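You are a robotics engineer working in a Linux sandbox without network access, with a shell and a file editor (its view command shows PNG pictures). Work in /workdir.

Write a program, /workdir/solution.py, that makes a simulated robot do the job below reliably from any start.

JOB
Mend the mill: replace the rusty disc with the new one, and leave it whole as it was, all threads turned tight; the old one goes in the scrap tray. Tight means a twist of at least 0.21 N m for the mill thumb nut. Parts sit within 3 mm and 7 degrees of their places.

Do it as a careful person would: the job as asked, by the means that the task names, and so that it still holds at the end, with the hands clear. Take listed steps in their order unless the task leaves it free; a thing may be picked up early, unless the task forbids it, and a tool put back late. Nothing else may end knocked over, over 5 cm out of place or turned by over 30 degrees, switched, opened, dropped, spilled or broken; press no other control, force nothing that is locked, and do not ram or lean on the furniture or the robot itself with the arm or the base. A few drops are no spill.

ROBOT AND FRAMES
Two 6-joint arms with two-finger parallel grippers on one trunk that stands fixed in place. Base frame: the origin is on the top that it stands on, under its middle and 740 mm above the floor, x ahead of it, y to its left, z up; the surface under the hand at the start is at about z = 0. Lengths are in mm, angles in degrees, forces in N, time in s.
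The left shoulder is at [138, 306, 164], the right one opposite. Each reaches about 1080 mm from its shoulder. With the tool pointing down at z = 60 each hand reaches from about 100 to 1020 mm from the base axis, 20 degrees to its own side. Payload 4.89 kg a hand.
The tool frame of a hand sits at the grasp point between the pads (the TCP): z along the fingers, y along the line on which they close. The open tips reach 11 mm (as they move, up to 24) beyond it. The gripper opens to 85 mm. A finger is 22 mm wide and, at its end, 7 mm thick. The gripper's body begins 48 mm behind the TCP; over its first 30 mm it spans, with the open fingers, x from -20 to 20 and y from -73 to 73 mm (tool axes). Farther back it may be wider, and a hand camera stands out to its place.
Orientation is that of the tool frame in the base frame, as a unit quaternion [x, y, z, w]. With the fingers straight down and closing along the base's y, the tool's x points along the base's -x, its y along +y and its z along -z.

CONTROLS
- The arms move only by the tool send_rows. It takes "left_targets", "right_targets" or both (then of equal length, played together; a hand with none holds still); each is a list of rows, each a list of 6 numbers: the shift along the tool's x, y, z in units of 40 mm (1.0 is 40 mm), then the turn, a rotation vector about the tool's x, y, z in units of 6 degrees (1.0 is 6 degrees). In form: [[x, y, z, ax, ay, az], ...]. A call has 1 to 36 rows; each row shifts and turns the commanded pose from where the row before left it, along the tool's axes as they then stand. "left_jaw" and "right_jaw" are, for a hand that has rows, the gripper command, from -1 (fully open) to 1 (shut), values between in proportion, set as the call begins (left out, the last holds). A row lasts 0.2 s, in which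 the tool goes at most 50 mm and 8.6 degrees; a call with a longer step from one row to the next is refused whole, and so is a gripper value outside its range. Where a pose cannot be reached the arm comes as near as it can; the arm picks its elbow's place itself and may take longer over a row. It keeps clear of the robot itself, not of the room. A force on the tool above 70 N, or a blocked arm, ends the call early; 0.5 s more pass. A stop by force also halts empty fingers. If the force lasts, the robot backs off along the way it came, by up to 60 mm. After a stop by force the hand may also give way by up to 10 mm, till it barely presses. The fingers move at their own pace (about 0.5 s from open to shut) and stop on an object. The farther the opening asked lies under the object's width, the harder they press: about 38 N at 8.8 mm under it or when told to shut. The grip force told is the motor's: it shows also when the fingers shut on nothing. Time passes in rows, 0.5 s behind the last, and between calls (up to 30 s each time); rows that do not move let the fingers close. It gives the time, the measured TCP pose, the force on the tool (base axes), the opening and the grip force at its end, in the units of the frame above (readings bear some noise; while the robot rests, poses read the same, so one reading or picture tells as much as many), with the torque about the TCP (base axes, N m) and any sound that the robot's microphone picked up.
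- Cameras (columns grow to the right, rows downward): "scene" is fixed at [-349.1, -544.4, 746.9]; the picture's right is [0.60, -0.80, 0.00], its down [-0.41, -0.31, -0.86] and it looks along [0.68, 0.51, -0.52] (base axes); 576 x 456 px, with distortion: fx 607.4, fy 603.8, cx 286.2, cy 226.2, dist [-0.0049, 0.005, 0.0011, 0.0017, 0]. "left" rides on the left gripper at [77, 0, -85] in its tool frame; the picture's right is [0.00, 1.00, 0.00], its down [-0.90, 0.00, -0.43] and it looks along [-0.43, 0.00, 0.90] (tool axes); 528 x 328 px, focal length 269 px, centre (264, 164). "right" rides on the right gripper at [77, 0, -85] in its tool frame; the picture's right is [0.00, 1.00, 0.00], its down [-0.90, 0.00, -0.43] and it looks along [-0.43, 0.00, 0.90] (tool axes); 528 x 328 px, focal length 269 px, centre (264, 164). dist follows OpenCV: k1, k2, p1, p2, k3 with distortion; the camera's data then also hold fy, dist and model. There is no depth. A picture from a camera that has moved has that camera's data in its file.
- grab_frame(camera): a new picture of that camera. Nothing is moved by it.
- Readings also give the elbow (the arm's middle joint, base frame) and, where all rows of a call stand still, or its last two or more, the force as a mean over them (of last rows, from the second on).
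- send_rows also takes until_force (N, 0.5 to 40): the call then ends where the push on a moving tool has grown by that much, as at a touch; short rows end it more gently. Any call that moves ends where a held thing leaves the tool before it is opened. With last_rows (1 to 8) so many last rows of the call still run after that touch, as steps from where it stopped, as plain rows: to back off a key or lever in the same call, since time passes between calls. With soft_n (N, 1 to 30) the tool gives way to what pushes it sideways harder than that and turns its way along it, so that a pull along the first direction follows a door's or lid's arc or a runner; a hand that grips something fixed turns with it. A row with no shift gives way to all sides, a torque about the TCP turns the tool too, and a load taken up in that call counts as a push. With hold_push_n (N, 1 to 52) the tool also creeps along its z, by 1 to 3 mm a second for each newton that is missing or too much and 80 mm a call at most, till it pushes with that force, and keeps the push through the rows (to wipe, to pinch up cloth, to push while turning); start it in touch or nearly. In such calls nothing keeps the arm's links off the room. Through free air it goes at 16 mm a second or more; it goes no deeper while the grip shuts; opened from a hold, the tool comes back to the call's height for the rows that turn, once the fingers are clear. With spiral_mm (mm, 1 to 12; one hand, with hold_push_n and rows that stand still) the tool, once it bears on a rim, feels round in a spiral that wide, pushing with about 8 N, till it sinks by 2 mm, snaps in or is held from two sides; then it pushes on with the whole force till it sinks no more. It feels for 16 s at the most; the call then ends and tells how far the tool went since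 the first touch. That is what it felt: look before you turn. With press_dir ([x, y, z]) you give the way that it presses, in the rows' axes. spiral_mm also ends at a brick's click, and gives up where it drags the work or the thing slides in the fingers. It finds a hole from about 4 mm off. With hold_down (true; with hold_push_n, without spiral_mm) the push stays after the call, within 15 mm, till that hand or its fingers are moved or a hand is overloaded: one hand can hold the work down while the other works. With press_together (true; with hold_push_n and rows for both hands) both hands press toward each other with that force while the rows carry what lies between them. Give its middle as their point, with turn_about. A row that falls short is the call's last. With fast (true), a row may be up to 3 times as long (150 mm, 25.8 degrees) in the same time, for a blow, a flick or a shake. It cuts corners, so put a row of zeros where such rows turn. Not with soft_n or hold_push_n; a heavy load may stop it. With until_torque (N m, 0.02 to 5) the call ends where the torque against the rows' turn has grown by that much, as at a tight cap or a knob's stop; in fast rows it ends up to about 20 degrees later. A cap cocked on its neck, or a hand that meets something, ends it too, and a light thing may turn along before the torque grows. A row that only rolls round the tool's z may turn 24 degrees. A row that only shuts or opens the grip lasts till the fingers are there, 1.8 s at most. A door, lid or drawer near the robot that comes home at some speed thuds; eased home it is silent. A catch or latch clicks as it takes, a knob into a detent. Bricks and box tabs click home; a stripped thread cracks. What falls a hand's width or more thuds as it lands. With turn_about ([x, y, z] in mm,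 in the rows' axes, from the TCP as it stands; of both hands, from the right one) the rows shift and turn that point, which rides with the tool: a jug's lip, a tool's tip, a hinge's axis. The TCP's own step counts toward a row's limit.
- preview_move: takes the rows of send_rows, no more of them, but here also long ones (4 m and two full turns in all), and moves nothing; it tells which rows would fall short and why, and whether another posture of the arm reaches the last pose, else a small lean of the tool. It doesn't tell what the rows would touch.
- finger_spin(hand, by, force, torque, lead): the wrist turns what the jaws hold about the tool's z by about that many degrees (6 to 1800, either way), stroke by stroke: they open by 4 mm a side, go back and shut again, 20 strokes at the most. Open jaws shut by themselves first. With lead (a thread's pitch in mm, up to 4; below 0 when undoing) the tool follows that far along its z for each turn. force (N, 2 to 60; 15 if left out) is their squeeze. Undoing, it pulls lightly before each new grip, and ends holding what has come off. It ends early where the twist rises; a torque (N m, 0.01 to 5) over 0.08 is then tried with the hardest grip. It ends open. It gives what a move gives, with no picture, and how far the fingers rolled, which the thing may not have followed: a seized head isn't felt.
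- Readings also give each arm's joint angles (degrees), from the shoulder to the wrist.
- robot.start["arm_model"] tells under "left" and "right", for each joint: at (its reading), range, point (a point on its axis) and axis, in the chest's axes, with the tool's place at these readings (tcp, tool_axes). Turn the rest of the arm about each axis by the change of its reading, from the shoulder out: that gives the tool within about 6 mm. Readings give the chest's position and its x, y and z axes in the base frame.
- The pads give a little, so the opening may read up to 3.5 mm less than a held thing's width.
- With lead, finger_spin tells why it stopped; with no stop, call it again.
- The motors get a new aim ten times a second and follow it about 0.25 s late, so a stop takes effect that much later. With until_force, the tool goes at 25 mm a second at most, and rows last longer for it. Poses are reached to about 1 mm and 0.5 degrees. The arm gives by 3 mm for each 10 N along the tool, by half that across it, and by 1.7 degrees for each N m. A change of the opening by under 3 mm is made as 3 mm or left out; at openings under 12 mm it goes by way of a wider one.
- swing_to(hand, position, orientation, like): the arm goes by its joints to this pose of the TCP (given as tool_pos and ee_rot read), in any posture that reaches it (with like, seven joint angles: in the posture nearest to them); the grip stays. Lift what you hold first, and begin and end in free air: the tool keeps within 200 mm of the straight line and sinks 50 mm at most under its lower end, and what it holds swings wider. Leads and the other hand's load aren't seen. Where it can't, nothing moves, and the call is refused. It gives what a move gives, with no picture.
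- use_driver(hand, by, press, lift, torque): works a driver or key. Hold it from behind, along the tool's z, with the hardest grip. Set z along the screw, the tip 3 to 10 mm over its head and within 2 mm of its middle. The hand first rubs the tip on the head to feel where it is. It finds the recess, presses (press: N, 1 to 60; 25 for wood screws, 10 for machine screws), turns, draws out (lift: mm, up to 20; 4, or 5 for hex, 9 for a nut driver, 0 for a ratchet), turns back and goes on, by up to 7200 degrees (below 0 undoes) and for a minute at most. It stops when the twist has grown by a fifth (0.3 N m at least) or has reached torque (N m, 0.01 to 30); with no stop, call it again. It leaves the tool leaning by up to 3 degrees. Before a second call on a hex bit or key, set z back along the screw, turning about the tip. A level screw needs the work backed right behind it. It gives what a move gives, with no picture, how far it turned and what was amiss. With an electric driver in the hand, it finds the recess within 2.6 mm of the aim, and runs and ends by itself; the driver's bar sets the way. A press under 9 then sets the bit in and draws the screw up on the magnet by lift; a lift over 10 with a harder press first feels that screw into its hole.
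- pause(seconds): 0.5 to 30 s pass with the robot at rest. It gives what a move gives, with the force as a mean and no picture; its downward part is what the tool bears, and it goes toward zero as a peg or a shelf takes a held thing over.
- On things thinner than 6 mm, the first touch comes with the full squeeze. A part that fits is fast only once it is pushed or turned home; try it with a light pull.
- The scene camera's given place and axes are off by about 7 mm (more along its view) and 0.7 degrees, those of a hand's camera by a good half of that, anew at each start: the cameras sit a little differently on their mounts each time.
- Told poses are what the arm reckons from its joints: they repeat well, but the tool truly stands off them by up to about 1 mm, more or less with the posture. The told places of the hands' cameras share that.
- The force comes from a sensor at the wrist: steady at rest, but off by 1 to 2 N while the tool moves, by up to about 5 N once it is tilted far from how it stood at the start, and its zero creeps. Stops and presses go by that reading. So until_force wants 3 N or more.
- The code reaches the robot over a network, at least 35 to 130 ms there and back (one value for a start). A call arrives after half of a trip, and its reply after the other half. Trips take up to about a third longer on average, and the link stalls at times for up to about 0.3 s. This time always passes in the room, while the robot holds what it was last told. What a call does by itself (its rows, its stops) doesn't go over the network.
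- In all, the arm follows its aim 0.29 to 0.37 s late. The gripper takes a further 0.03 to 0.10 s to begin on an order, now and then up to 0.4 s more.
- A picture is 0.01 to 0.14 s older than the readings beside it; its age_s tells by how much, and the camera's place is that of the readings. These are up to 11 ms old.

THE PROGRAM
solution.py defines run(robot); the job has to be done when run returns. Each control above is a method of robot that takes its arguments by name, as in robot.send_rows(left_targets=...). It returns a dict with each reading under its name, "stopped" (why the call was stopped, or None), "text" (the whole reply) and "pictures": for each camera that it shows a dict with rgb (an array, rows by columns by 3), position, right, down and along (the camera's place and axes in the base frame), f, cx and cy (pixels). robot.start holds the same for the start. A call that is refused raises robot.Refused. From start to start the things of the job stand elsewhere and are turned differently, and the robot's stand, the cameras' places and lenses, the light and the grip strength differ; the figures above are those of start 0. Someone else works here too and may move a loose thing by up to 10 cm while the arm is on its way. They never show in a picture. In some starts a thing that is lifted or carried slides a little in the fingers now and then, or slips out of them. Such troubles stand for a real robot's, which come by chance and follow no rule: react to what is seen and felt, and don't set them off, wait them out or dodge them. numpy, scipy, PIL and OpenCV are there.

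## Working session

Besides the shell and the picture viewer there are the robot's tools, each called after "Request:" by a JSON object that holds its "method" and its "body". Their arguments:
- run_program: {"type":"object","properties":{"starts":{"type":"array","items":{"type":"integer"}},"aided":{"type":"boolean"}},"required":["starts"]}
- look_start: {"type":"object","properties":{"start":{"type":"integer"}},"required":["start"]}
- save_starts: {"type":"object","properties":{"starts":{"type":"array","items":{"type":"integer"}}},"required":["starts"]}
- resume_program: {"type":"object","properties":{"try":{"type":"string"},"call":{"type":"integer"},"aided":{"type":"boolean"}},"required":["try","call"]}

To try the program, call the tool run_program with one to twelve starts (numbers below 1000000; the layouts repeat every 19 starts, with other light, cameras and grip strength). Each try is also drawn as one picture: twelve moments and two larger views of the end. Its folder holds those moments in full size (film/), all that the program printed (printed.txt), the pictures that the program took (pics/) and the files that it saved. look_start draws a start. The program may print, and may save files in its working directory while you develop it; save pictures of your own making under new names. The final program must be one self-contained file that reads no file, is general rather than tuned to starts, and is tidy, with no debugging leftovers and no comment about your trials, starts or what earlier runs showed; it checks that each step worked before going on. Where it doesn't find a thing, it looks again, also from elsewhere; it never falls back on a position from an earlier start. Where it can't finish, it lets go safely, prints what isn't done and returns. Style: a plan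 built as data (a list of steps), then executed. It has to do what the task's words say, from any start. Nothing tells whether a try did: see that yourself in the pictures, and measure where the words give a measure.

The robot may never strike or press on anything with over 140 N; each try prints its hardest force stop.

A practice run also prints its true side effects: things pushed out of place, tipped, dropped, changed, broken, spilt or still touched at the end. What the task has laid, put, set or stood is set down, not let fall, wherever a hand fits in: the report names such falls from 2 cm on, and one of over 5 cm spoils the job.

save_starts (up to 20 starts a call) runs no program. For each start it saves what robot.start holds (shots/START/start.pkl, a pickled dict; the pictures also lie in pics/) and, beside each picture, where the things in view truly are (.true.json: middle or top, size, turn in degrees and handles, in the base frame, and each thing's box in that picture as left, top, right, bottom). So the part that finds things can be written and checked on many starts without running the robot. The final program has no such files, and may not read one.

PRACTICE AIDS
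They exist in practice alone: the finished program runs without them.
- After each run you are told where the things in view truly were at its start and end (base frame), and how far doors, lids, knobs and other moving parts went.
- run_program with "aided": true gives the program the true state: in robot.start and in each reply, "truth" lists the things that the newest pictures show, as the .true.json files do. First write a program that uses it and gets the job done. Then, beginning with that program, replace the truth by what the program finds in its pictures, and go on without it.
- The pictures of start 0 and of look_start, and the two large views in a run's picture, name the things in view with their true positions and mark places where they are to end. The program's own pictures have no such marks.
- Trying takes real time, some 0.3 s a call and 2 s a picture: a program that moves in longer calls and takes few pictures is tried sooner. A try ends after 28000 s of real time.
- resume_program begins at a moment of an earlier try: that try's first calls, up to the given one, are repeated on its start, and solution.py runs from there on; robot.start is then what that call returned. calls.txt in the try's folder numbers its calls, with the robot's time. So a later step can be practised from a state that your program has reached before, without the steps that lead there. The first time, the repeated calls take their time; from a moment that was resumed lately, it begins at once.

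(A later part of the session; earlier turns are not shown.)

```bash
cd /workdir && cat src/b_see.py src/c_parts.py
```

```text
# ---------------------------------------------------------------- seeing

@dataclass(frozen=True)
class Place:
    """Where a part is: the middle of its underside, and its turn about the vertical."""
    pos: np.ndarray
    turn: float = 0.0

    def raised(self, by):
        return replace(self, pos=self.pos + by * UP)

    def turned_near(self, turn, period):
        return replace(self, turn=nearest(self.turn, turn, period))


# Colours against the bench's own, as logs of red/green, blue/green and brightness: (middle, spread).
GREEN = ((0, 0, -0.2), (0.05, 0.045, 0.8))
DARK = ((0.14, 0.125, -0.8), (0.06, 0.055, 0.5))
HOLE = ((0.08, 0.06, -1.9), (0.15, 0.12, 0.55))
STEEL = ((0.16, 0.105, 0.2), (0.07, 0.05, 0.5))
RED = ((0.85, 0.06, -0.7), (0.22, 0.08, 0.55))
TAN = ((0.38, -0.25, 0.05), (0.08, 0.13, 0.45))
BRASS = ((0.31, -0.33, -0.5), (0.1, 0.2, 0.55))
YELLOW = ((0.39, -0.8, 0), (0.09, 0.42, 0.55))
RUST = ((0.55, -0.15, -0.55), (0.09, 0.09, 0.45))

# How the outside of an edge compares with its inside.
LIGHTER, DARKER, EITHER = 1, -1, 0


def likeness(colours, tint):
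    return np.exp(-0.5 * (((colours - np.float32(tint[0])) / np.float32(tint[1])) ** 2).sum(axis=-1))


class Picture:
    """A picture of the hand camera. The mount is the camera's error: a shift and a turn in its own axes."""

    def __init__(self, shot, mount):
        self.told = np.array(shot["position"], float), np.column_stack([shot["right"], shot["down"], shot["along"]])
        self.focal, self.centre = shot["f"], np.array([shot["cx"], shot["cy"]], float)
        logs = np.log(cv2.GaussianBlur(shot["rgb"].astype(np.float32), (0, 0), 0.8) + 12)
        colour = np.dstack([logs[..., 0] - logs[..., 1], logs[..., 2] - logs[..., 1], logs[..., 1]])
        red, blue = colour[..., 0], colour[..., 1]
        greenish = (red + blue < -0.25) & (red < -0.1) & (blue > -0.3)
        self.colour = colour - np.float32(np.median(colour[greenish], axis=0) if greenish.any() else (-0.22, -0.12, 5))
        self.remount(mount)

    def remount(self, mount):
        position, axes = self.told
        self.position = position + axes @ mount[:3]
        self.axes = axes @ Rotation.from_rotvec(mount[3:], degrees=True).as_matrix()

    def local(self, points):
        return (points - self.position) @ self.axes

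    def project(self, points):
        local = self.local(points)
        return local[..., :2] / np.maximum(local[..., 2:], 1.0) * self.focal + self.centre

    def colours(self, pixels):
        """The colours at these pixels; beyond the picture's border they are NaN."""
        return cv2.remap(self.colour, pixels.astype(np.float32), None, cv2.INTER_LINEAR,
                         borderMode=cv2.BORDER_CONSTANT, borderValue=(np.nan,) * 3)


def ring(radius, z, count=24, x=0.0, y=0.0):
    """Points on a level circle, each with its outward direction."""
    angles = (np.arange(count) + 0.5) * 2 * np.pi / count
    outward = np.column_stack([np.cos(angles), np.sin(angles), np.zeros(count)])
    return np.hstack([vec(x, y, z) + radius * outward, outward])


def line(start, end, count=4):
    """Points on a straight edge, each with the level direction to its right."""
    start, end = vec(*start), vec(*end)
    outward = np.cross(end - start, UP)
    shares = (np.arange(count)[:, None] + 0.5) / count
    return np.hstack([start + shares * (end - start), np.tile(outward / np.linalg.norm(outward), (count, 1))])


def polygon(sides, radius, z, count=3):
    """The sides of a regular polygon with a corner along x."""
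    corners = [about_z(360 * k / sides) @ vec(radius, 0, z) for k in range(sides + 1)]
    return np.vstack([line(a, b, count) for a, b in zip(corners, corners[1:])])


def tabs(half_width, inner, outer, z):
    """The outlines of two tabs that stand out along +y and -y."""
    corners = [(half_width, inner, z), (half_width, outer, z), (-half_width, outer, z), (-half_width, inner, z)]
    one = np.vstack([line(a, b) for a, b in zip(corners, corners[1:])])
    return np.vstack([one, one * [-1, -1, 1, -1, -1, 1]])


class Looks:
    """What a part looks like, in its own frame.

    edges: its upper edges; skirt: its lower edges, which count where they face the camera;
    core: coloured patches that are alike at any turn; marks: those that tell its turn.
    """

    def __init__(self, edges, core, marks=(), skirt=()):
        self.edges = np.vstack([points for _, points in [*edges, *skirt]])
        self.shades = np.concatenate([[shade] * len(points) for shade, points in [*edges, *skirt]])
        self.on_skirt = np.arange(len(self.edges)) >= sum(len(points) for _, points in edges)
        self.core, self.patches = core, [*core, *marks]

    def sharpness(self, picture, pos, rot):
        """For each pose, how clearly the picture shows the edges there, from 0 to 1."""
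        points = pos[:, None] + self.edges[:, :3] @ rot.transpose(0, 2, 1)
        outward = self.edges[:, 3:] @ rot.transpose(0, 2, 1)
        pixels = picture.project(points)
        across = picture.project(points + outward) - pixels
        across /= np.linalg.norm(across, axis=-1, keepdims=True) + 1e-9
        step = np.nan_to_num(picture.colours(pixels + across) - picture.colours(pixels - across))
        contrast = np.linalg.norm(step * np.float32((1.5, 1.5, 1)), axis=-1) * (step[..., 2] * self.shades >= 0)
        shown = ~self.on_skirt | (((picture.position - points) * outward).sum(axis=-1).mean(axis=0) > 15)
        return (contrast / (contrast + 0.25))[:, shown].mean(axis=1)

    @staticmethod
    def tint(picture, pos, rot, patches):
        """For each pose, how well the picture's colours match the patches there, from 0 to 1."""
        matches = [np.nan_to_num(likeness(picture.colours(picture.project(
            pos[:, None] + points[:, :3] @ rot.transpose(0, 2, 1))), tint)).mean(axis=1) for tint, points in patches]
        return np.exp(np.log(np.array(matches) + 0.05).mean(axis=0))

    def match(self, picture, places, weight=0.5):
        """Edges and colours together, for rows of x, y, z and turn."""
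        pos, rot = places[:, :3], about_z(places[:, 3:])
        return self.sharpness(picture, pos, rot) + weight * self.tint(picture, pos, rot, self.patches)


def lattice(*axes):
    return np.stack(np.meshgrid(*axes, indexing="ij"), axis=-1).reshape(-1, len(axes)).astype(float)


def climb(score, start, steps, rounds=5):
    """Looks for the best score on ever finer lattices round the start."""
    pattern = lattice(*[step * np.arange(-2, 3) if step else [0] for step in steps])
    for _ in range(rounds):
        tries = start + pattern
        start = tries[score(tries).argmax()]
        pattern = pattern / 2
    return start


def locate(picture, part, near, reach, depth_step=0):
    """The part's likeliest place within reach of a point at its height, and how well it matches there."""
    looks = part.looks
    cell = float(np.clip(np.linalg.norm(near - picture.position) / 90, reach / 85, 6))
    span = cell * np.arange(-math.ceil(reach / cell), math.ceil(reach / cell) + 1)
    spots = near + lattice(span, span, [0])
    rough = looks.tint(picture, spots, np.eye(3)[None], looks.core).reshape(len(span), -1)
    peaks = np.flatnonzero(rough == cv2.dilate(rough, np.ones((5, 5))))
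    found = []
    for peak in peaks[np.argsort(-rough.flat[peaks])[:6]]:
        shifts = cell * 0.5 * np.arange(-3, 4)
        tries = np.r_[spots[peak], 0] + lattice(shifts, shifts, [0], np.arange(0, part.period, 5))
        best = tries[looks.match(picture, tries, 1).argmax()]
        best = climb(lambda places: looks.match(picture, places, 0.2), best, (cell / 2, cell / 2, depth_step, 2))
        found.append((float(looks.match(picture, best[None], 1)[0]), best))
    quality, best = max(found, key=lambda entry: entry[0])
    return Place(best[:3], best[3]), quality


def calibrate(pictures, mill):
    """Finds the camera's mount error and the mill's true place from views of the nut and the hopper on it."""
    mount = np.zeros(6)
    for reach in (18, 4):
        sights = []
        for picture in pictures:
            picture.remount(mount)
            nut, nut_quality = locate(picture, NUT, mill.pos + NUT.seat * UP, reach)
            hopper, hopper_quality = locate(picture, HOPPER, mill.pos + HOPPER.seat * UP, reach, depth_step=2)
            sights.append((picture, picture.project(nut.pos + NUT.height * UP),
                           picture.local(hopper.pos + HOPPER.height * UP), hopper.turn))

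        def misses(guess):
            result = [guess[:3] / 20, guess[3:6] / 3, guess[8:] / 6]
            for view, nut_pixel, rim_middle, _ in sights:
                view.remount(guess[:6])
                result.append(view.project(vec(*guess[6:8], NUT.seat + NUT.height)) - nut_pixel)
                rim = vec(*(guess[6:8] + guess[8:]), HOPPER.seat + HOPPER.height)
                result.append((view.local(rim) - rim_middle) * (1.5, 1.5, 0.5))
            return np.concatenate(result)

        fit = least_squares(misses, np.r_[mount, mill.pos[:2], 0, 0], loss="soft_l1", f_scale=0.4)
        mount = fit.x[:6]
        mill = Place(vec(*fit.x[6:8]), float(np.median([nearest(sight[3], mill.turn, 180) for sight in sights])))
    return mount, mill, float(np.percentile(np.abs(fit.fun), 80))


def slide_of(picture, part, place, pose):
    """How a held part lies against where the hand should have it: ahead, higher and pitched."""
    level = about_z(pose.yaw)

    def score(slides):
        pitch = level @ about_y(slides[:, 2:]) @ level.T
        pos = pose.pos + pitch @ (place.pos - pose.pos) + np.outer(slides[:, 0], level[:, 0]) + np.outer(slides[:, 1], UP)
        rot = pitch @ about_z(place.turn)
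        looks = part.looks
        return (looks.sharpness(picture, pos, rot) + 0.3 * looks.tint(picture, pos, rot, looks.patches)
                - 0.004 * slides[:, 0] ** 2 - 0.0015 * np.abs(slides[:, 2]))

    tries = lattice((-1, 0, 1), np.arange(-30, 6, 0.75), np.arange(-18, 19, 3))
    return climb(score, tries[score(tries).argmax()], (0.5, 0.5, 1.5), rounds=3)


# ---------------------------------------------------------------- the parts

@dataclass(frozen=True)
class Grip:
    """How a part is held: the hand's pose in the part's frame."""
    offset: np.ndarray
    yaw: float
    lean: float = 0.0

    def pose(self, place):
        return Pose(place.pos + about_z(place.turn) @ self.offset, place.turn + self.yaw, self.lean)

    def place(self, pose):
        turn = pose.yaw - self.yaw
        return Place(pose.pos - about_z(turn) @ self.offset, turn)


def rim_grip(yaw, lean):
    """The fingertips on a disc's rim, just above its underside."""
    slant = math.radians(abs(lean))
    return Grip(about_z(yaw) @ vec(-0.15 * lean, 0, 2 + 19.7 * math.cos(slant) + 11 * math.sin(slant)), yaw, lean)


@dataclass(frozen=True, eq=False)
class Part:
    name: str
    height: float
    period: float         # it is alike after this turn
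    looks: Looks
    sure: float           # a match this good is the part
    seat: float = 0       # height of its underside on the mill
    key: float = 0        # how far it stays up there when it is turned wrongly
    width: float = 0      # between the fingers
    opening: float = 0    # of the fingers on the way to it
    grip: Grip = None


def disc(name, tint):
    lugs = np.vstack([ring(2, 11, 3, y=32.5), ring(2, 11, 3, y=-32.5)])
    looks = Looks(
        edges=[(EITHER, ring(28, 16, 32)), (LIGHTER, ring(4.8, 16, 10)), (EITHER, tabs(4.7, 28.5, 37, 11))],
        skirt=[(EITHER, ring(28, 0))],
        core=[(tint, ring(10, 16, 8)), (tint, ring(23, 16, 12)), (GREEN, ring(38, 12, 14))],
        marks=[(tint, lugs)])
    return Part(name, 16, 180, looks, 0.7, seat=46, key=10, width=56, opening=72, grip=PAST_SPINDLE)


def hopper_top(z):
    return [(DARKER, ring(58, z, 48)), (LIGHTER, ring(55, z, 48)), (LIGHTER, tabs(4, 59, 80, z))]


def crank_arm(z):
    return [(RED, line((0, -20, z + 14), (0, -60, z + 14), 8)), (TAN, ring(5, z + 46, 8, y=-80))]


PAST_SPINDLE = rim_grip(-90, 33)
NUT = Part("thumb nut", 18, 45, Looks(
    edges=[(LIGHTER, ring(4.2, 18, 16)), (DARKER, ring(5.9, 18, 16)), (EITHER, polygon(8, 15.5, 18))],
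    skirt=[(LIGHTER, ring(15, 0, 16))],
    core=[(BRASS, ring(5, 18, 8)), (DARK, ring(11, 18, 10))]),
    0.7, seat=162, width=29.5, opening=55, grip=Grip(vec(0, 0, 26), 67.5))
CRANK = Part("crank", 52, 360, Looks(
    edges=[(EITHER, ring(14.5, 18)), (LIGHTER, ring(5.2, 18, 10)), (EITHER, ring(7.8, 52, 10, y=-80)),
           (EITHER, line((8, -62, 14), (8, -18, 14), 10)), (EITHER, line((-8, -18, 14), (-8, -62, 14), 10))],
    core=[(RED, ring(10, 18, 10)), (GREEN, ring(22, 18, 10))],
    marks=crank_arm(0)),
    0.7, seat=144, key=9, width=28.8, opening=55, grip=Grip(vec(0, 0, 27), 90))
HOPPER = Part("hopper", 100, 180, Looks(
    edges=hopper_top(100),
    core=[(STEEL, ring(56.5, 100)), (DARK, ring(44, 100, 16)), (GREEN, ring(68, 100, 16))],
    marks=[(DARK, np.vstack([line((0, 62, 100), (0, 78, 100)), line((0, -62, 100), (0, -78, 100))]))]),
    0.7, seat=39, width=8, opening=35, grip=Grip(vec(0, 69.5, 100), 90))
AUGER = Part("auger", 75, 60, Looks(
    edges=[(LIGHTER, ring(4.3, 75)), (EITHER, polygon(6, 9.2, 75))],
    core=[(HOLE, ring(1.5, 75, 5)), (STEEL, ring(6.5, 75, 10)), (GREEN, ring(20, 70, 10))]),
    0.7, seat=78, key=9, width=29.9, opening=60, grip=Grip(vec(0, 0, 67.5), -90))
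RUNNER = Part("runner", 25, 60, Looks(
    edges=[(EITHER, ring(28, 16, 32)), (LIGHTER, ring(4.3, 25, 10)), (EITHER, polygon(6, 9.2, 25, 2)),
           *[(LIGHTER, ring(4.3, 16, 6, x, y)) for x, y in ring(21, 0, 6)[:, :2]]],
    skirt=[(LIGHTER, ring(28, 0))],
    core=[(DARK, ring(13, 16, 8)), (DARK, ring(25, 16, 12)), (GREEN, ring(38, 12, 14)), (HOLE, ring(1.5, 25, 4))]),
    0.7, seat=62, width=56, opening=72, grip=PAST_SPINDLE)
OLD_DISC = disc("rusty disc", RUST)
NEW_DISC = disc("new disc", STEEL)
TRAY_CORNERS = [(65, -75, 25), (65, 75, 25), (-65, 75, 25), (-65, -75, 25), (65, -75, 25)]
TRAY = Part("scrap tray", 25, 180, Looks(
    edges=[(EITHER, line(a, b, 10)) for a, b in zip(TRAY_CORNERS, TRAY_CORNERS[1:])],
    core=[(YELLOW, ring(40, 25, 12)), (YELLOW, ring(60, 25)), (GREEN, ring(105, 25))]), 0.7)
MILL = Part("mill", 180, 360, Looks(
    edges=hopper_top(139),
    core=[(STEEL, ring(56.5, 139)), (DARK, ring(44, 139, 16)), (DARK, ring(11, 180, 8)), (GREEN, ring(85, 139, 12))],
    marks=crank_arm(144)), 0.7)

SPINDLE_TOP = 178
CARRY_HEIGHT = 200    # of a carried part's underside
TRAVEL_HEIGHT = 260   # of the empty hand
TRAY_FLOOR = 4
PITCH = 1.25
TIGHT = 0.33          # N m
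STROKE = 270
LEFT_BASE = vec(60, 420)
```

```bash
cd /workdir && cat src/d_job.py dev/log.py dev/aid.py
```

```text
# ---------------------------------------------------------------- the work

class Mender:
    def __init__(self, robot):
        self.robot = robot
        self.arm = Arm(robot, "left")
        self.bench = Bench()
        self.mill = None      # the foot of the spindle
        self.places = {}      # where each part was last seen or put
        self.spots = {}       # each part's own spot on the bench
        self.held = None      # the part in the fingers
        self.grip = None      # how it lies there

    # -- looking

    def look(self):
        self.arm.send([Arm.STILL])
        return Picture(self.robot.grab_frame(camera="left")["pictures"]["left"])

    def seat(self, part):
        return self.mill.raised(part.seat)

    def survey(self):
        for y in (250, -150):
            self.travel(Pose(vec(330, y, 430), 0, -15))
            self.bench.add(self.look())
        self.find_mill()
        for shift in (vec(0, -100, 430), vec(170, 150, 430), vec(170, 380, 430)):
            self.travel(Pose(self.mill.pos + shift, 0, -10))
            self.bench.add(self.look())
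        for part in (HOPPER, RUNNER, NEW_DISC, CRANK, AUGER, NUT):
            self.spots[part] = self.reserve(part)

    def reserve(self, part):
        def allowed(cells):
            ahead, aside = np.moveaxis((cells - self.mill.pos) @ about_z(self.mill.turn), -1, 0)[:2]
            return (ahead < 300) & (aside > 90) & (np.linalg.norm(cells - LEFT_BASE, axis=-1) > 340)
        near = self.mill.pos + vec(200, 400) if part is HOPPER else self.mill.pos
        return Place(self.bench.reserve(part.needs, self.mill.turn, near, allowed), self.mill.turn)

    def find(self, part):
        """Looks for a loose part from high up, then from close by."""
        place = self.places[part]
        self.travel(Pose(place.pos + (part.height + 200) * UP, self.arm.aim.yaw))
        place = self.see(part)
        return place

    # -- moving

    def travel(self, target):
        """Up, across and down to the target."""
        arm = self.arm
        height = CARRY_HEIGHT + self.grip.offset[2] if self.held else TRAVEL_HEIGHT
        if np.linalg.norm((target.pos - arm.aim.pos)[:2]) > 30 or abs(target.yaw - arm.aim.yaw) > 20:
            if arm.aim.pos[2] < height - 3:
                arm.move(arm.aim.at_height(height))
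            if target.pos[2] < height - 3:
                arm.move(target.at_height(height))
        arm.move(target)

    def underside(self):
        return self.grip.place(self.arm.pose).pos[2]

    def take(self, part, place, grip):
        """Comes down over the part and shuts the fingers on it."""
        arm = self.arm
        pose = grip.pose(place)
        on_mill = place.pos[2] > 20
        self.travel(pose.at_height(max(SPINDLE_TOP if on_mill else 0, place.pos[2] + part.height) + 35))
        arm.jaws(part.opening)
        if arm.feel(pose, 6):
            raise Trouble(f"the fingers met something on the way to the {part.name}")
        arm.settle(pose)
        arm.jaws(0)
        if abs(arm.width - part.width) > 3:
            raise Trouble(f"the fingers did not get the {part.name}")
        self.held, self.grip = part, grip
        self.look()

    def lift(self):
        arm = self.arm
        if self.underside() > 20 and arm.feel(arm.aim.raised(SPINDLE_TOP + 12 - self.underside()), 30, step=5):
            raise Trouble(f"the {self.held.name} does not come off")
        arm.move(arm.aim.at_height(CARRY_HEIGHT + self.grip.offset[2]))
        self.look()

    def let_go(self):
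        arm, part = self.arm, self.held
        arm.move(arm.aim.at_height(arm.pos[2] + 0.6))
        self.places[part] = self.grip.place(arm.pose)
        arm.jaws(part.opening)
        self.held = None
        arm.move(arm.aim.raised(max(SPINDLE_TOP if self.places[part].pos[2] > 20 else 0, self.places[part].pos[2] + part.height) + 45 - arm.pos[2]))
        self.look()

    def set_down(self, place):
        pose = self.grip.pose(place)
        self.travel(pose.raised(35))
        self.look()
        if not self.arm.feel(pose.raised(-6), 5, step=3) or abs(self.underside() - place.pos[2]) > 4:
            raise Trouble(f"the {self.held.name} did not come to rest")
        self.let_go()

    def thread_on(self, depth):
        """Lowers the held part over the spindle until its underside is down at that height."""
        arm, part = self.arm, self.held
        place = replace(self.mill.raised(depth), turn=self.mill.turn)
        self.travel(self.grip.pose(place).raised(SPINDLE_TOP + 10 - depth))
        arm.settle(self.grip.pose(place).raised(SPINDLE_TOP + 10 - depth))
        self.look()
        twists = iter((6, -6, 12, -12, 18, -18, 24, -24, 30))
        for _ in range(12):
            entered = self.underside() < SPINDLE_TOP - 14
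            arm.feel(self.grip.pose(place).raised(-4), 12 if entered else 6, step=5)
            gap = self.underside() - depth
            self.note(f"gap {gap:.1f}")
            if gap < 2:
                return
            if part.key + 2 < gap and self.underside() < SPINDLE_TOP - 14 and not entered:
                continue
            if gap > part.key + 2:
                arm.spiral(5, 8)
                place = replace(place, pos=vec(*self.grip.place(arm.pose).pos[:2], depth))
            else:
                place = replace(place, turn=self.mill.turn + next(twists, 0))
                arm.move(arm.aim.raised(3))
                arm.move(self.grip.pose(place).at_height(arm.aim.pos[2]))
        raise Trouble(f"the {part.name} does not go home")

    def fetch(self, part):
        place = self.find(part)
        place = replace(place, turn=nearest(place.turn, self.mill.turn, part.period))
        self.travel(Pose(place.pos + (part.height + 65) * UP, part.grip.pose(place).yaw))
        place = self.see(part)
        place = replace(place, turn=nearest(place.turn, self.mill.turn, part.period))
        self.take(part, place, part.grip)
        self.lift()

    # -- the steps

    def clear_right_arm(self):
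        arm = Arm(self.robot, "right")
        arm.move(arm.aim.at_height(480))
        arm.move(Pose(vec(480, -480, 480), -10))
        arm.move(Pose(vec(330, -800, 480), -55))
        arm.move(Pose(vec(60, -880, 480), -90))

    def stroke_top(self):
        """The highest yaw on the nut's flats that the wrist reaches."""
        return nearest(self.mill.turn + 22.5, self.arm.middle_yaw + 143, 45)

    def unscrew(self):
        arm = self.arm
        self.travel(Pose(self.mill.pos + TRAVEL_HEIGHT * UP, arm.aim.yaw))
        grip = replace(NUT.grip, yaw=self.stroke_top() - STROKE - self.mill.turn)
        place = self.seat(NUT)
        self.take(NUT, place, grip)
        for stroke in range(12):
            rise = PITCH * STROKE / 360
            if not arm.roll(STROKE, -rise):
                raise Trouble("the nut does not turn")
            place = place.raised(rise)
            if stroke >= 5 and not arm.feel(arm.aim.raised(6), 7, step=2):
                break
            arm.jaws(42)
            arm.roll(-STROKE)
            arm.settle(grip.pose(place))
            arm.jaws(0)
        else:
            raise Trouble("the nut does not come off its thread")
        self.grip = replace(grip, yaw=grip.yaw + STROKE)
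        self.lift()
        self.set_down(self.spots[NUT])

    def take_off(self, part):
        self.take(part, self.seat(part), part.grip)
        self.lift()
        self.set_down(self.spots[part])

    def scrap(self):
        tray = self.find(TRAY)
        self.take(OLD_DISC, self.seat(OLD_DISC), OLD_DISC.grip)
        self.lift()
        self.set_down(Place(vec(*tray.pos[:2], TRAY_FLOOR), self.mill.turn))

    def reachable_grip(self, place):
        """A grip on a lying disc that the arm can get to, with the most room round the hand."""
        def cramp(grip):
            pose = grip.pose(place)
            hand = pose.pos + np.array([[95, 0, -85], [0, 73, -55], [0, -73, -55], [0, 0, -200]]) @ pose.rot.T
            return abs(grip.lean) - (self.bench.room(hand) + 0.3 * hand[:, 2]).clip(0, 80).min() + 0.1 * abs(grip.yaw - nearest(grip.yaw, 0, 180) or 0)
        grips = [rim_grip(nearest(side + skew, self.arm.middle_yaw - place.turn, 360), lean)
                 for side in (90, -90) for skew in (0, 35, -35) for lean in (0, 20, -20)]
        for grip in sorted(grips, key=cramp):
            pose = grip.pose(place)
            if self.arm.can_pass([pose.at_height(TRAVEL_HEIGHT), pose]):
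                return grip
        raise Trouble("the disc is out of reach")

    def lay_ready(self):
        arm = self.arm
        self.travel(Pose(self.mill.pos + 330 * UP, 0, -15))
        place = self.see(NEW_DISC)
        grip = self.reachable_grip(place)
        self.note(f"grip {grip} {grip.pose(place)}")
        pose = grip.pose(place)
        self.travel(pose.raised(60))
        again = self.see(NEW_DISC)
        place = replace(again, turn=nearest(again.turn, place.turn, 180))
        self.take(NEW_DISC, place, grip)
        self.lift()
        spot = self.spots[NEW_DISC]
        spot = replace(spot, turn=nearest(spot.turn, -grip.yaw - 20, 180))
        arm.move(replace(arm.aim, pos=vec(*self.mill.pos[:2], TRAVEL_HEIGHT)))
        self.set_down(spot)

    def put_on(self, part):
        self.fetch(part)
        self.thread_on(part.seat)
        self.let_go()

    def screw_on(self):
        arm = self.arm
        self.fetch(NUT)
        self.thread_on(NUT.seat + 6 * PITCH)
        turned = 0
        place = self.grip.place(arm.pose)
        top = self.stroke_top()
        for stroke in range(12):
            angle = 45 * math.floor((arm.aim.yaw - (top - STROKE) + 5) / 45)
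            done = arm.roll(-angle, PITCH * angle / 360, step=22.5 if stroke < 7 else 9, until_torque=0.12)
            self.note(f"stroke {stroke} {done} twist {arm.twist} z {self.underside():.1f}")
            if not done:
                break
            place = place.raised(-PITCH * angle / 360)
            arm.jaws(42)
            arm.roll(STROKE)
            arm.settle(Pose(vec(*self.mill.pos[:2], max(place.pos[2], NUT.seat) + 26), top))
            arm.jaws(0)
        else:
            raise Trouble("the nut does not draw tight")
        for _ in range(20):
            arm.roll(-4, step=2)
            self.note(f"twist {arm.twist}")
            if arm.twist > TIGHT:
                break
        else:
            raise Trouble("the nut does not draw tight")
        self.let_go()
        self.travel(Pose(self.mill.pos + 320 * UP))
        self.look()


PLAN = [
    ("clear the right arm away", Mender.clear_right_arm),
    ("find the mill and free spots", Mender.survey),
    ("take off the thumb nut", Mender.unscrew),
    ("take off the crank", Mender.take_off, CRANK),
    ("take off the hopper", Mender.take_off, HOPPER),
    ("take off the auger", Mender.take_off, AUGER),
    ("take off the runner", Mender.take_off, RUNNER),
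    ("put the rusty disc in the scrap tray", Mender.scrap),
    ("lay the new disc ready", Mender.lay_ready),
    ("put on the new disc", Mender.put_on, NEW_DISC),
    ("put on the runner", Mender.put_on, RUNNER),
    ("put on the auger", Mender.put_on, AUGER),
    ("put on the hopper", Mender.put_on, HOPPER),
    ("put on the crank", Mender.put_on, CRANK),
    ("screw the thumb nut tight", Mender.screw_on),
]


def run(robot):
    mender = Mender(robot)
    for number, (title, step, *arguments) in enumerate(PLAN):
        try:
            mender.note("STEP " + title)
            step(mender, *arguments)
        except (Trouble, robot.Refused) as trouble:
            print(f"Stopped: {trouble}. Not done: " + "; ".join(left[0] for left in PLAN[number:number+1]))
            mender.look()
            return


# ---- development only
import pickle, sys
NAMES = {'thumb nut':'mill thumb nut','crank':'mill crank','hopper':'corn hopper','auger':'feed auger','runner':'mill runner','rusty disc':'rusty disc','new disc':'new disc','scrap tray':'scrap tray'}
class Tap:
    def __init__(s, robot):
        s.r = robot; s.start = robot.start; s.Refused = robot.Refused; s.n = 0; s.k = 0; s.f = open('log.txt','w',buffering=1); s.truth = {}; s.seen = {}; s.m = None; s.last = robot.start
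        s.keep(robot.start)
    def keep(s, r):
        s.seen = {t['name']: t for t in r.get('truth') or []}; s.truth.update(s.seen)
    def __getattr__(s, name):
        def call(**k):
            who = [f.f_code.co_name for f in (sys._getframe(i) for i in range(1, 5))]
            s.n += 1
            r = getattr(s.r, name)(**k)
            if name == 'grab_frame':
                s.keep(r); s.k += 1; p = dict(r['pictures'][k['camera']]); m = s.m
                p['rgb'] = cv2.imencode('.png', p['rgb'][:, :, ::-1])[1].tobytes()
                held = getattr(m.held, 'name', None)
                pickle.dump(dict(pic=p, truth=r.get('truth'), pos=m.arm.pos, rot=m.arm.rot, width=m.arm.width, held=held, who=who, step=getattr(s, 'step_', ''), call=s.n,
                                 grip=m.grip and (m.grip.offset, m.grip.yaw, m.grip.lean), mount=getattr(getattr(m,'eye',None),'mount',None)), open('p%03d.pkl' % s.k, 'wb'))
                o = ''
                if held and NAMES[held] in s.seen:
                    t = true_place(held, s.seen); e = m.grip.place(m.arm.pose)
                    o = 'HELD %s off(tool-level) %s turn %.1f tilt %s' % (held, np.round(about_z(-m.arm.pose.yaw) @ (t.pos - e.pos), 1), nearest(t.turn - e.turn, 0, m.held.period), s.seen[NAMES[held]]['tilt'])
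                print(s.n, 'PIC p%03d' % s.k, who[1:3], o, file=s.f)
            elif name != 'preview_move':
                h = 'right' if 'right_targets' in k else 'left'; R = Rotation.from_quat(r[h+'_ee_rot']).as_matrix(); s.last = r
                ex = {a: b for a, b in r.items() if not a.startswith(('left_', 'right_', 'chest', 'pictures', 'truth', 'text', 'arm_model', 't', 'stopped')) and 'allow' not in a}
                print(s.n, 't%.0f' % r['t'], '<'.join(who[1:]), r[h+'_tool_pos'], 'yaw %.1f tilt %.1f' % (math.degrees(math.atan2(-R[0,1], R[1,1])), math.degrees(math.acos(min(1, -R[2,2])))), 'F', r[h+'_contact_force'], 'T', r[h+'_torque'][2], 'w', r[h+'_width'], (r['stopped'] or '')[:160], ex or '', file=s.f)
            else: print(s.n, 'preview', r['text'][:120].replace('\n',' '), file=s.f)
            return r
        return call
    step_ = ''
def true_place(name, truth):
    t = truth[NAMES[name]]; turn = t['yaw'] + 90; p = vec(*t['centre'][:2], t['foot_top_z'][0])
    if name == 'crank': p = p + about_z(turn) @ vec(0, 39.75)
    return Place(p, turn)
def note(self, text):
    if text.startswith('STEP'): self.robot.step_ = text[5:]
    print('   #', text, file=self.robot.f)
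Mender.note = note
_init = Mender.__init__
def init(self, robot): _init(self, robot); robot.m = self
Mender.__init__ = init
_run = run
def run(robot): _run(Tap(robot))
def _see(self, part):
    self.look(); p = true_place(part.name, self.robot.truth)
    old = self.places.get(part)
    self.note('SEE %s %s %.1f %s %s' % (part.name, p.pos, p.turn, 'in view' if NAMES[part.name] in self.robot.seen else 'NOT IN VIEW', 'MOVED' if old and np.linalg.norm((old.pos-p.pos)[:2]) > 4 else ''))
    self.places[part] = p
    return p
Mender.see = _see
def _find_mill(self):
    self.mill = Place(true_place('hopper', self.robot.truth).pos * [1, 1, 0])
    self.places[TRAY] = true_place('scrap tray', self.robot.truth)
    if 'new disc' in self.robot.truth: self.places[NEW_DISC] = true_place('new disc', self.robot.truth)
    for p in [Pose(self.mill.pos+vec(0,0,300),0),Pose(self.mill.pos+vec(0,0,225),90),Pose(self.mill.pos+vec(0,0,225),-90),Pose(self.mill.pos+vec(30,0,280),0,-20)]:
        self.travel(p); self.bench.add(self.look())
Mender.find_mill = _find_mill
```

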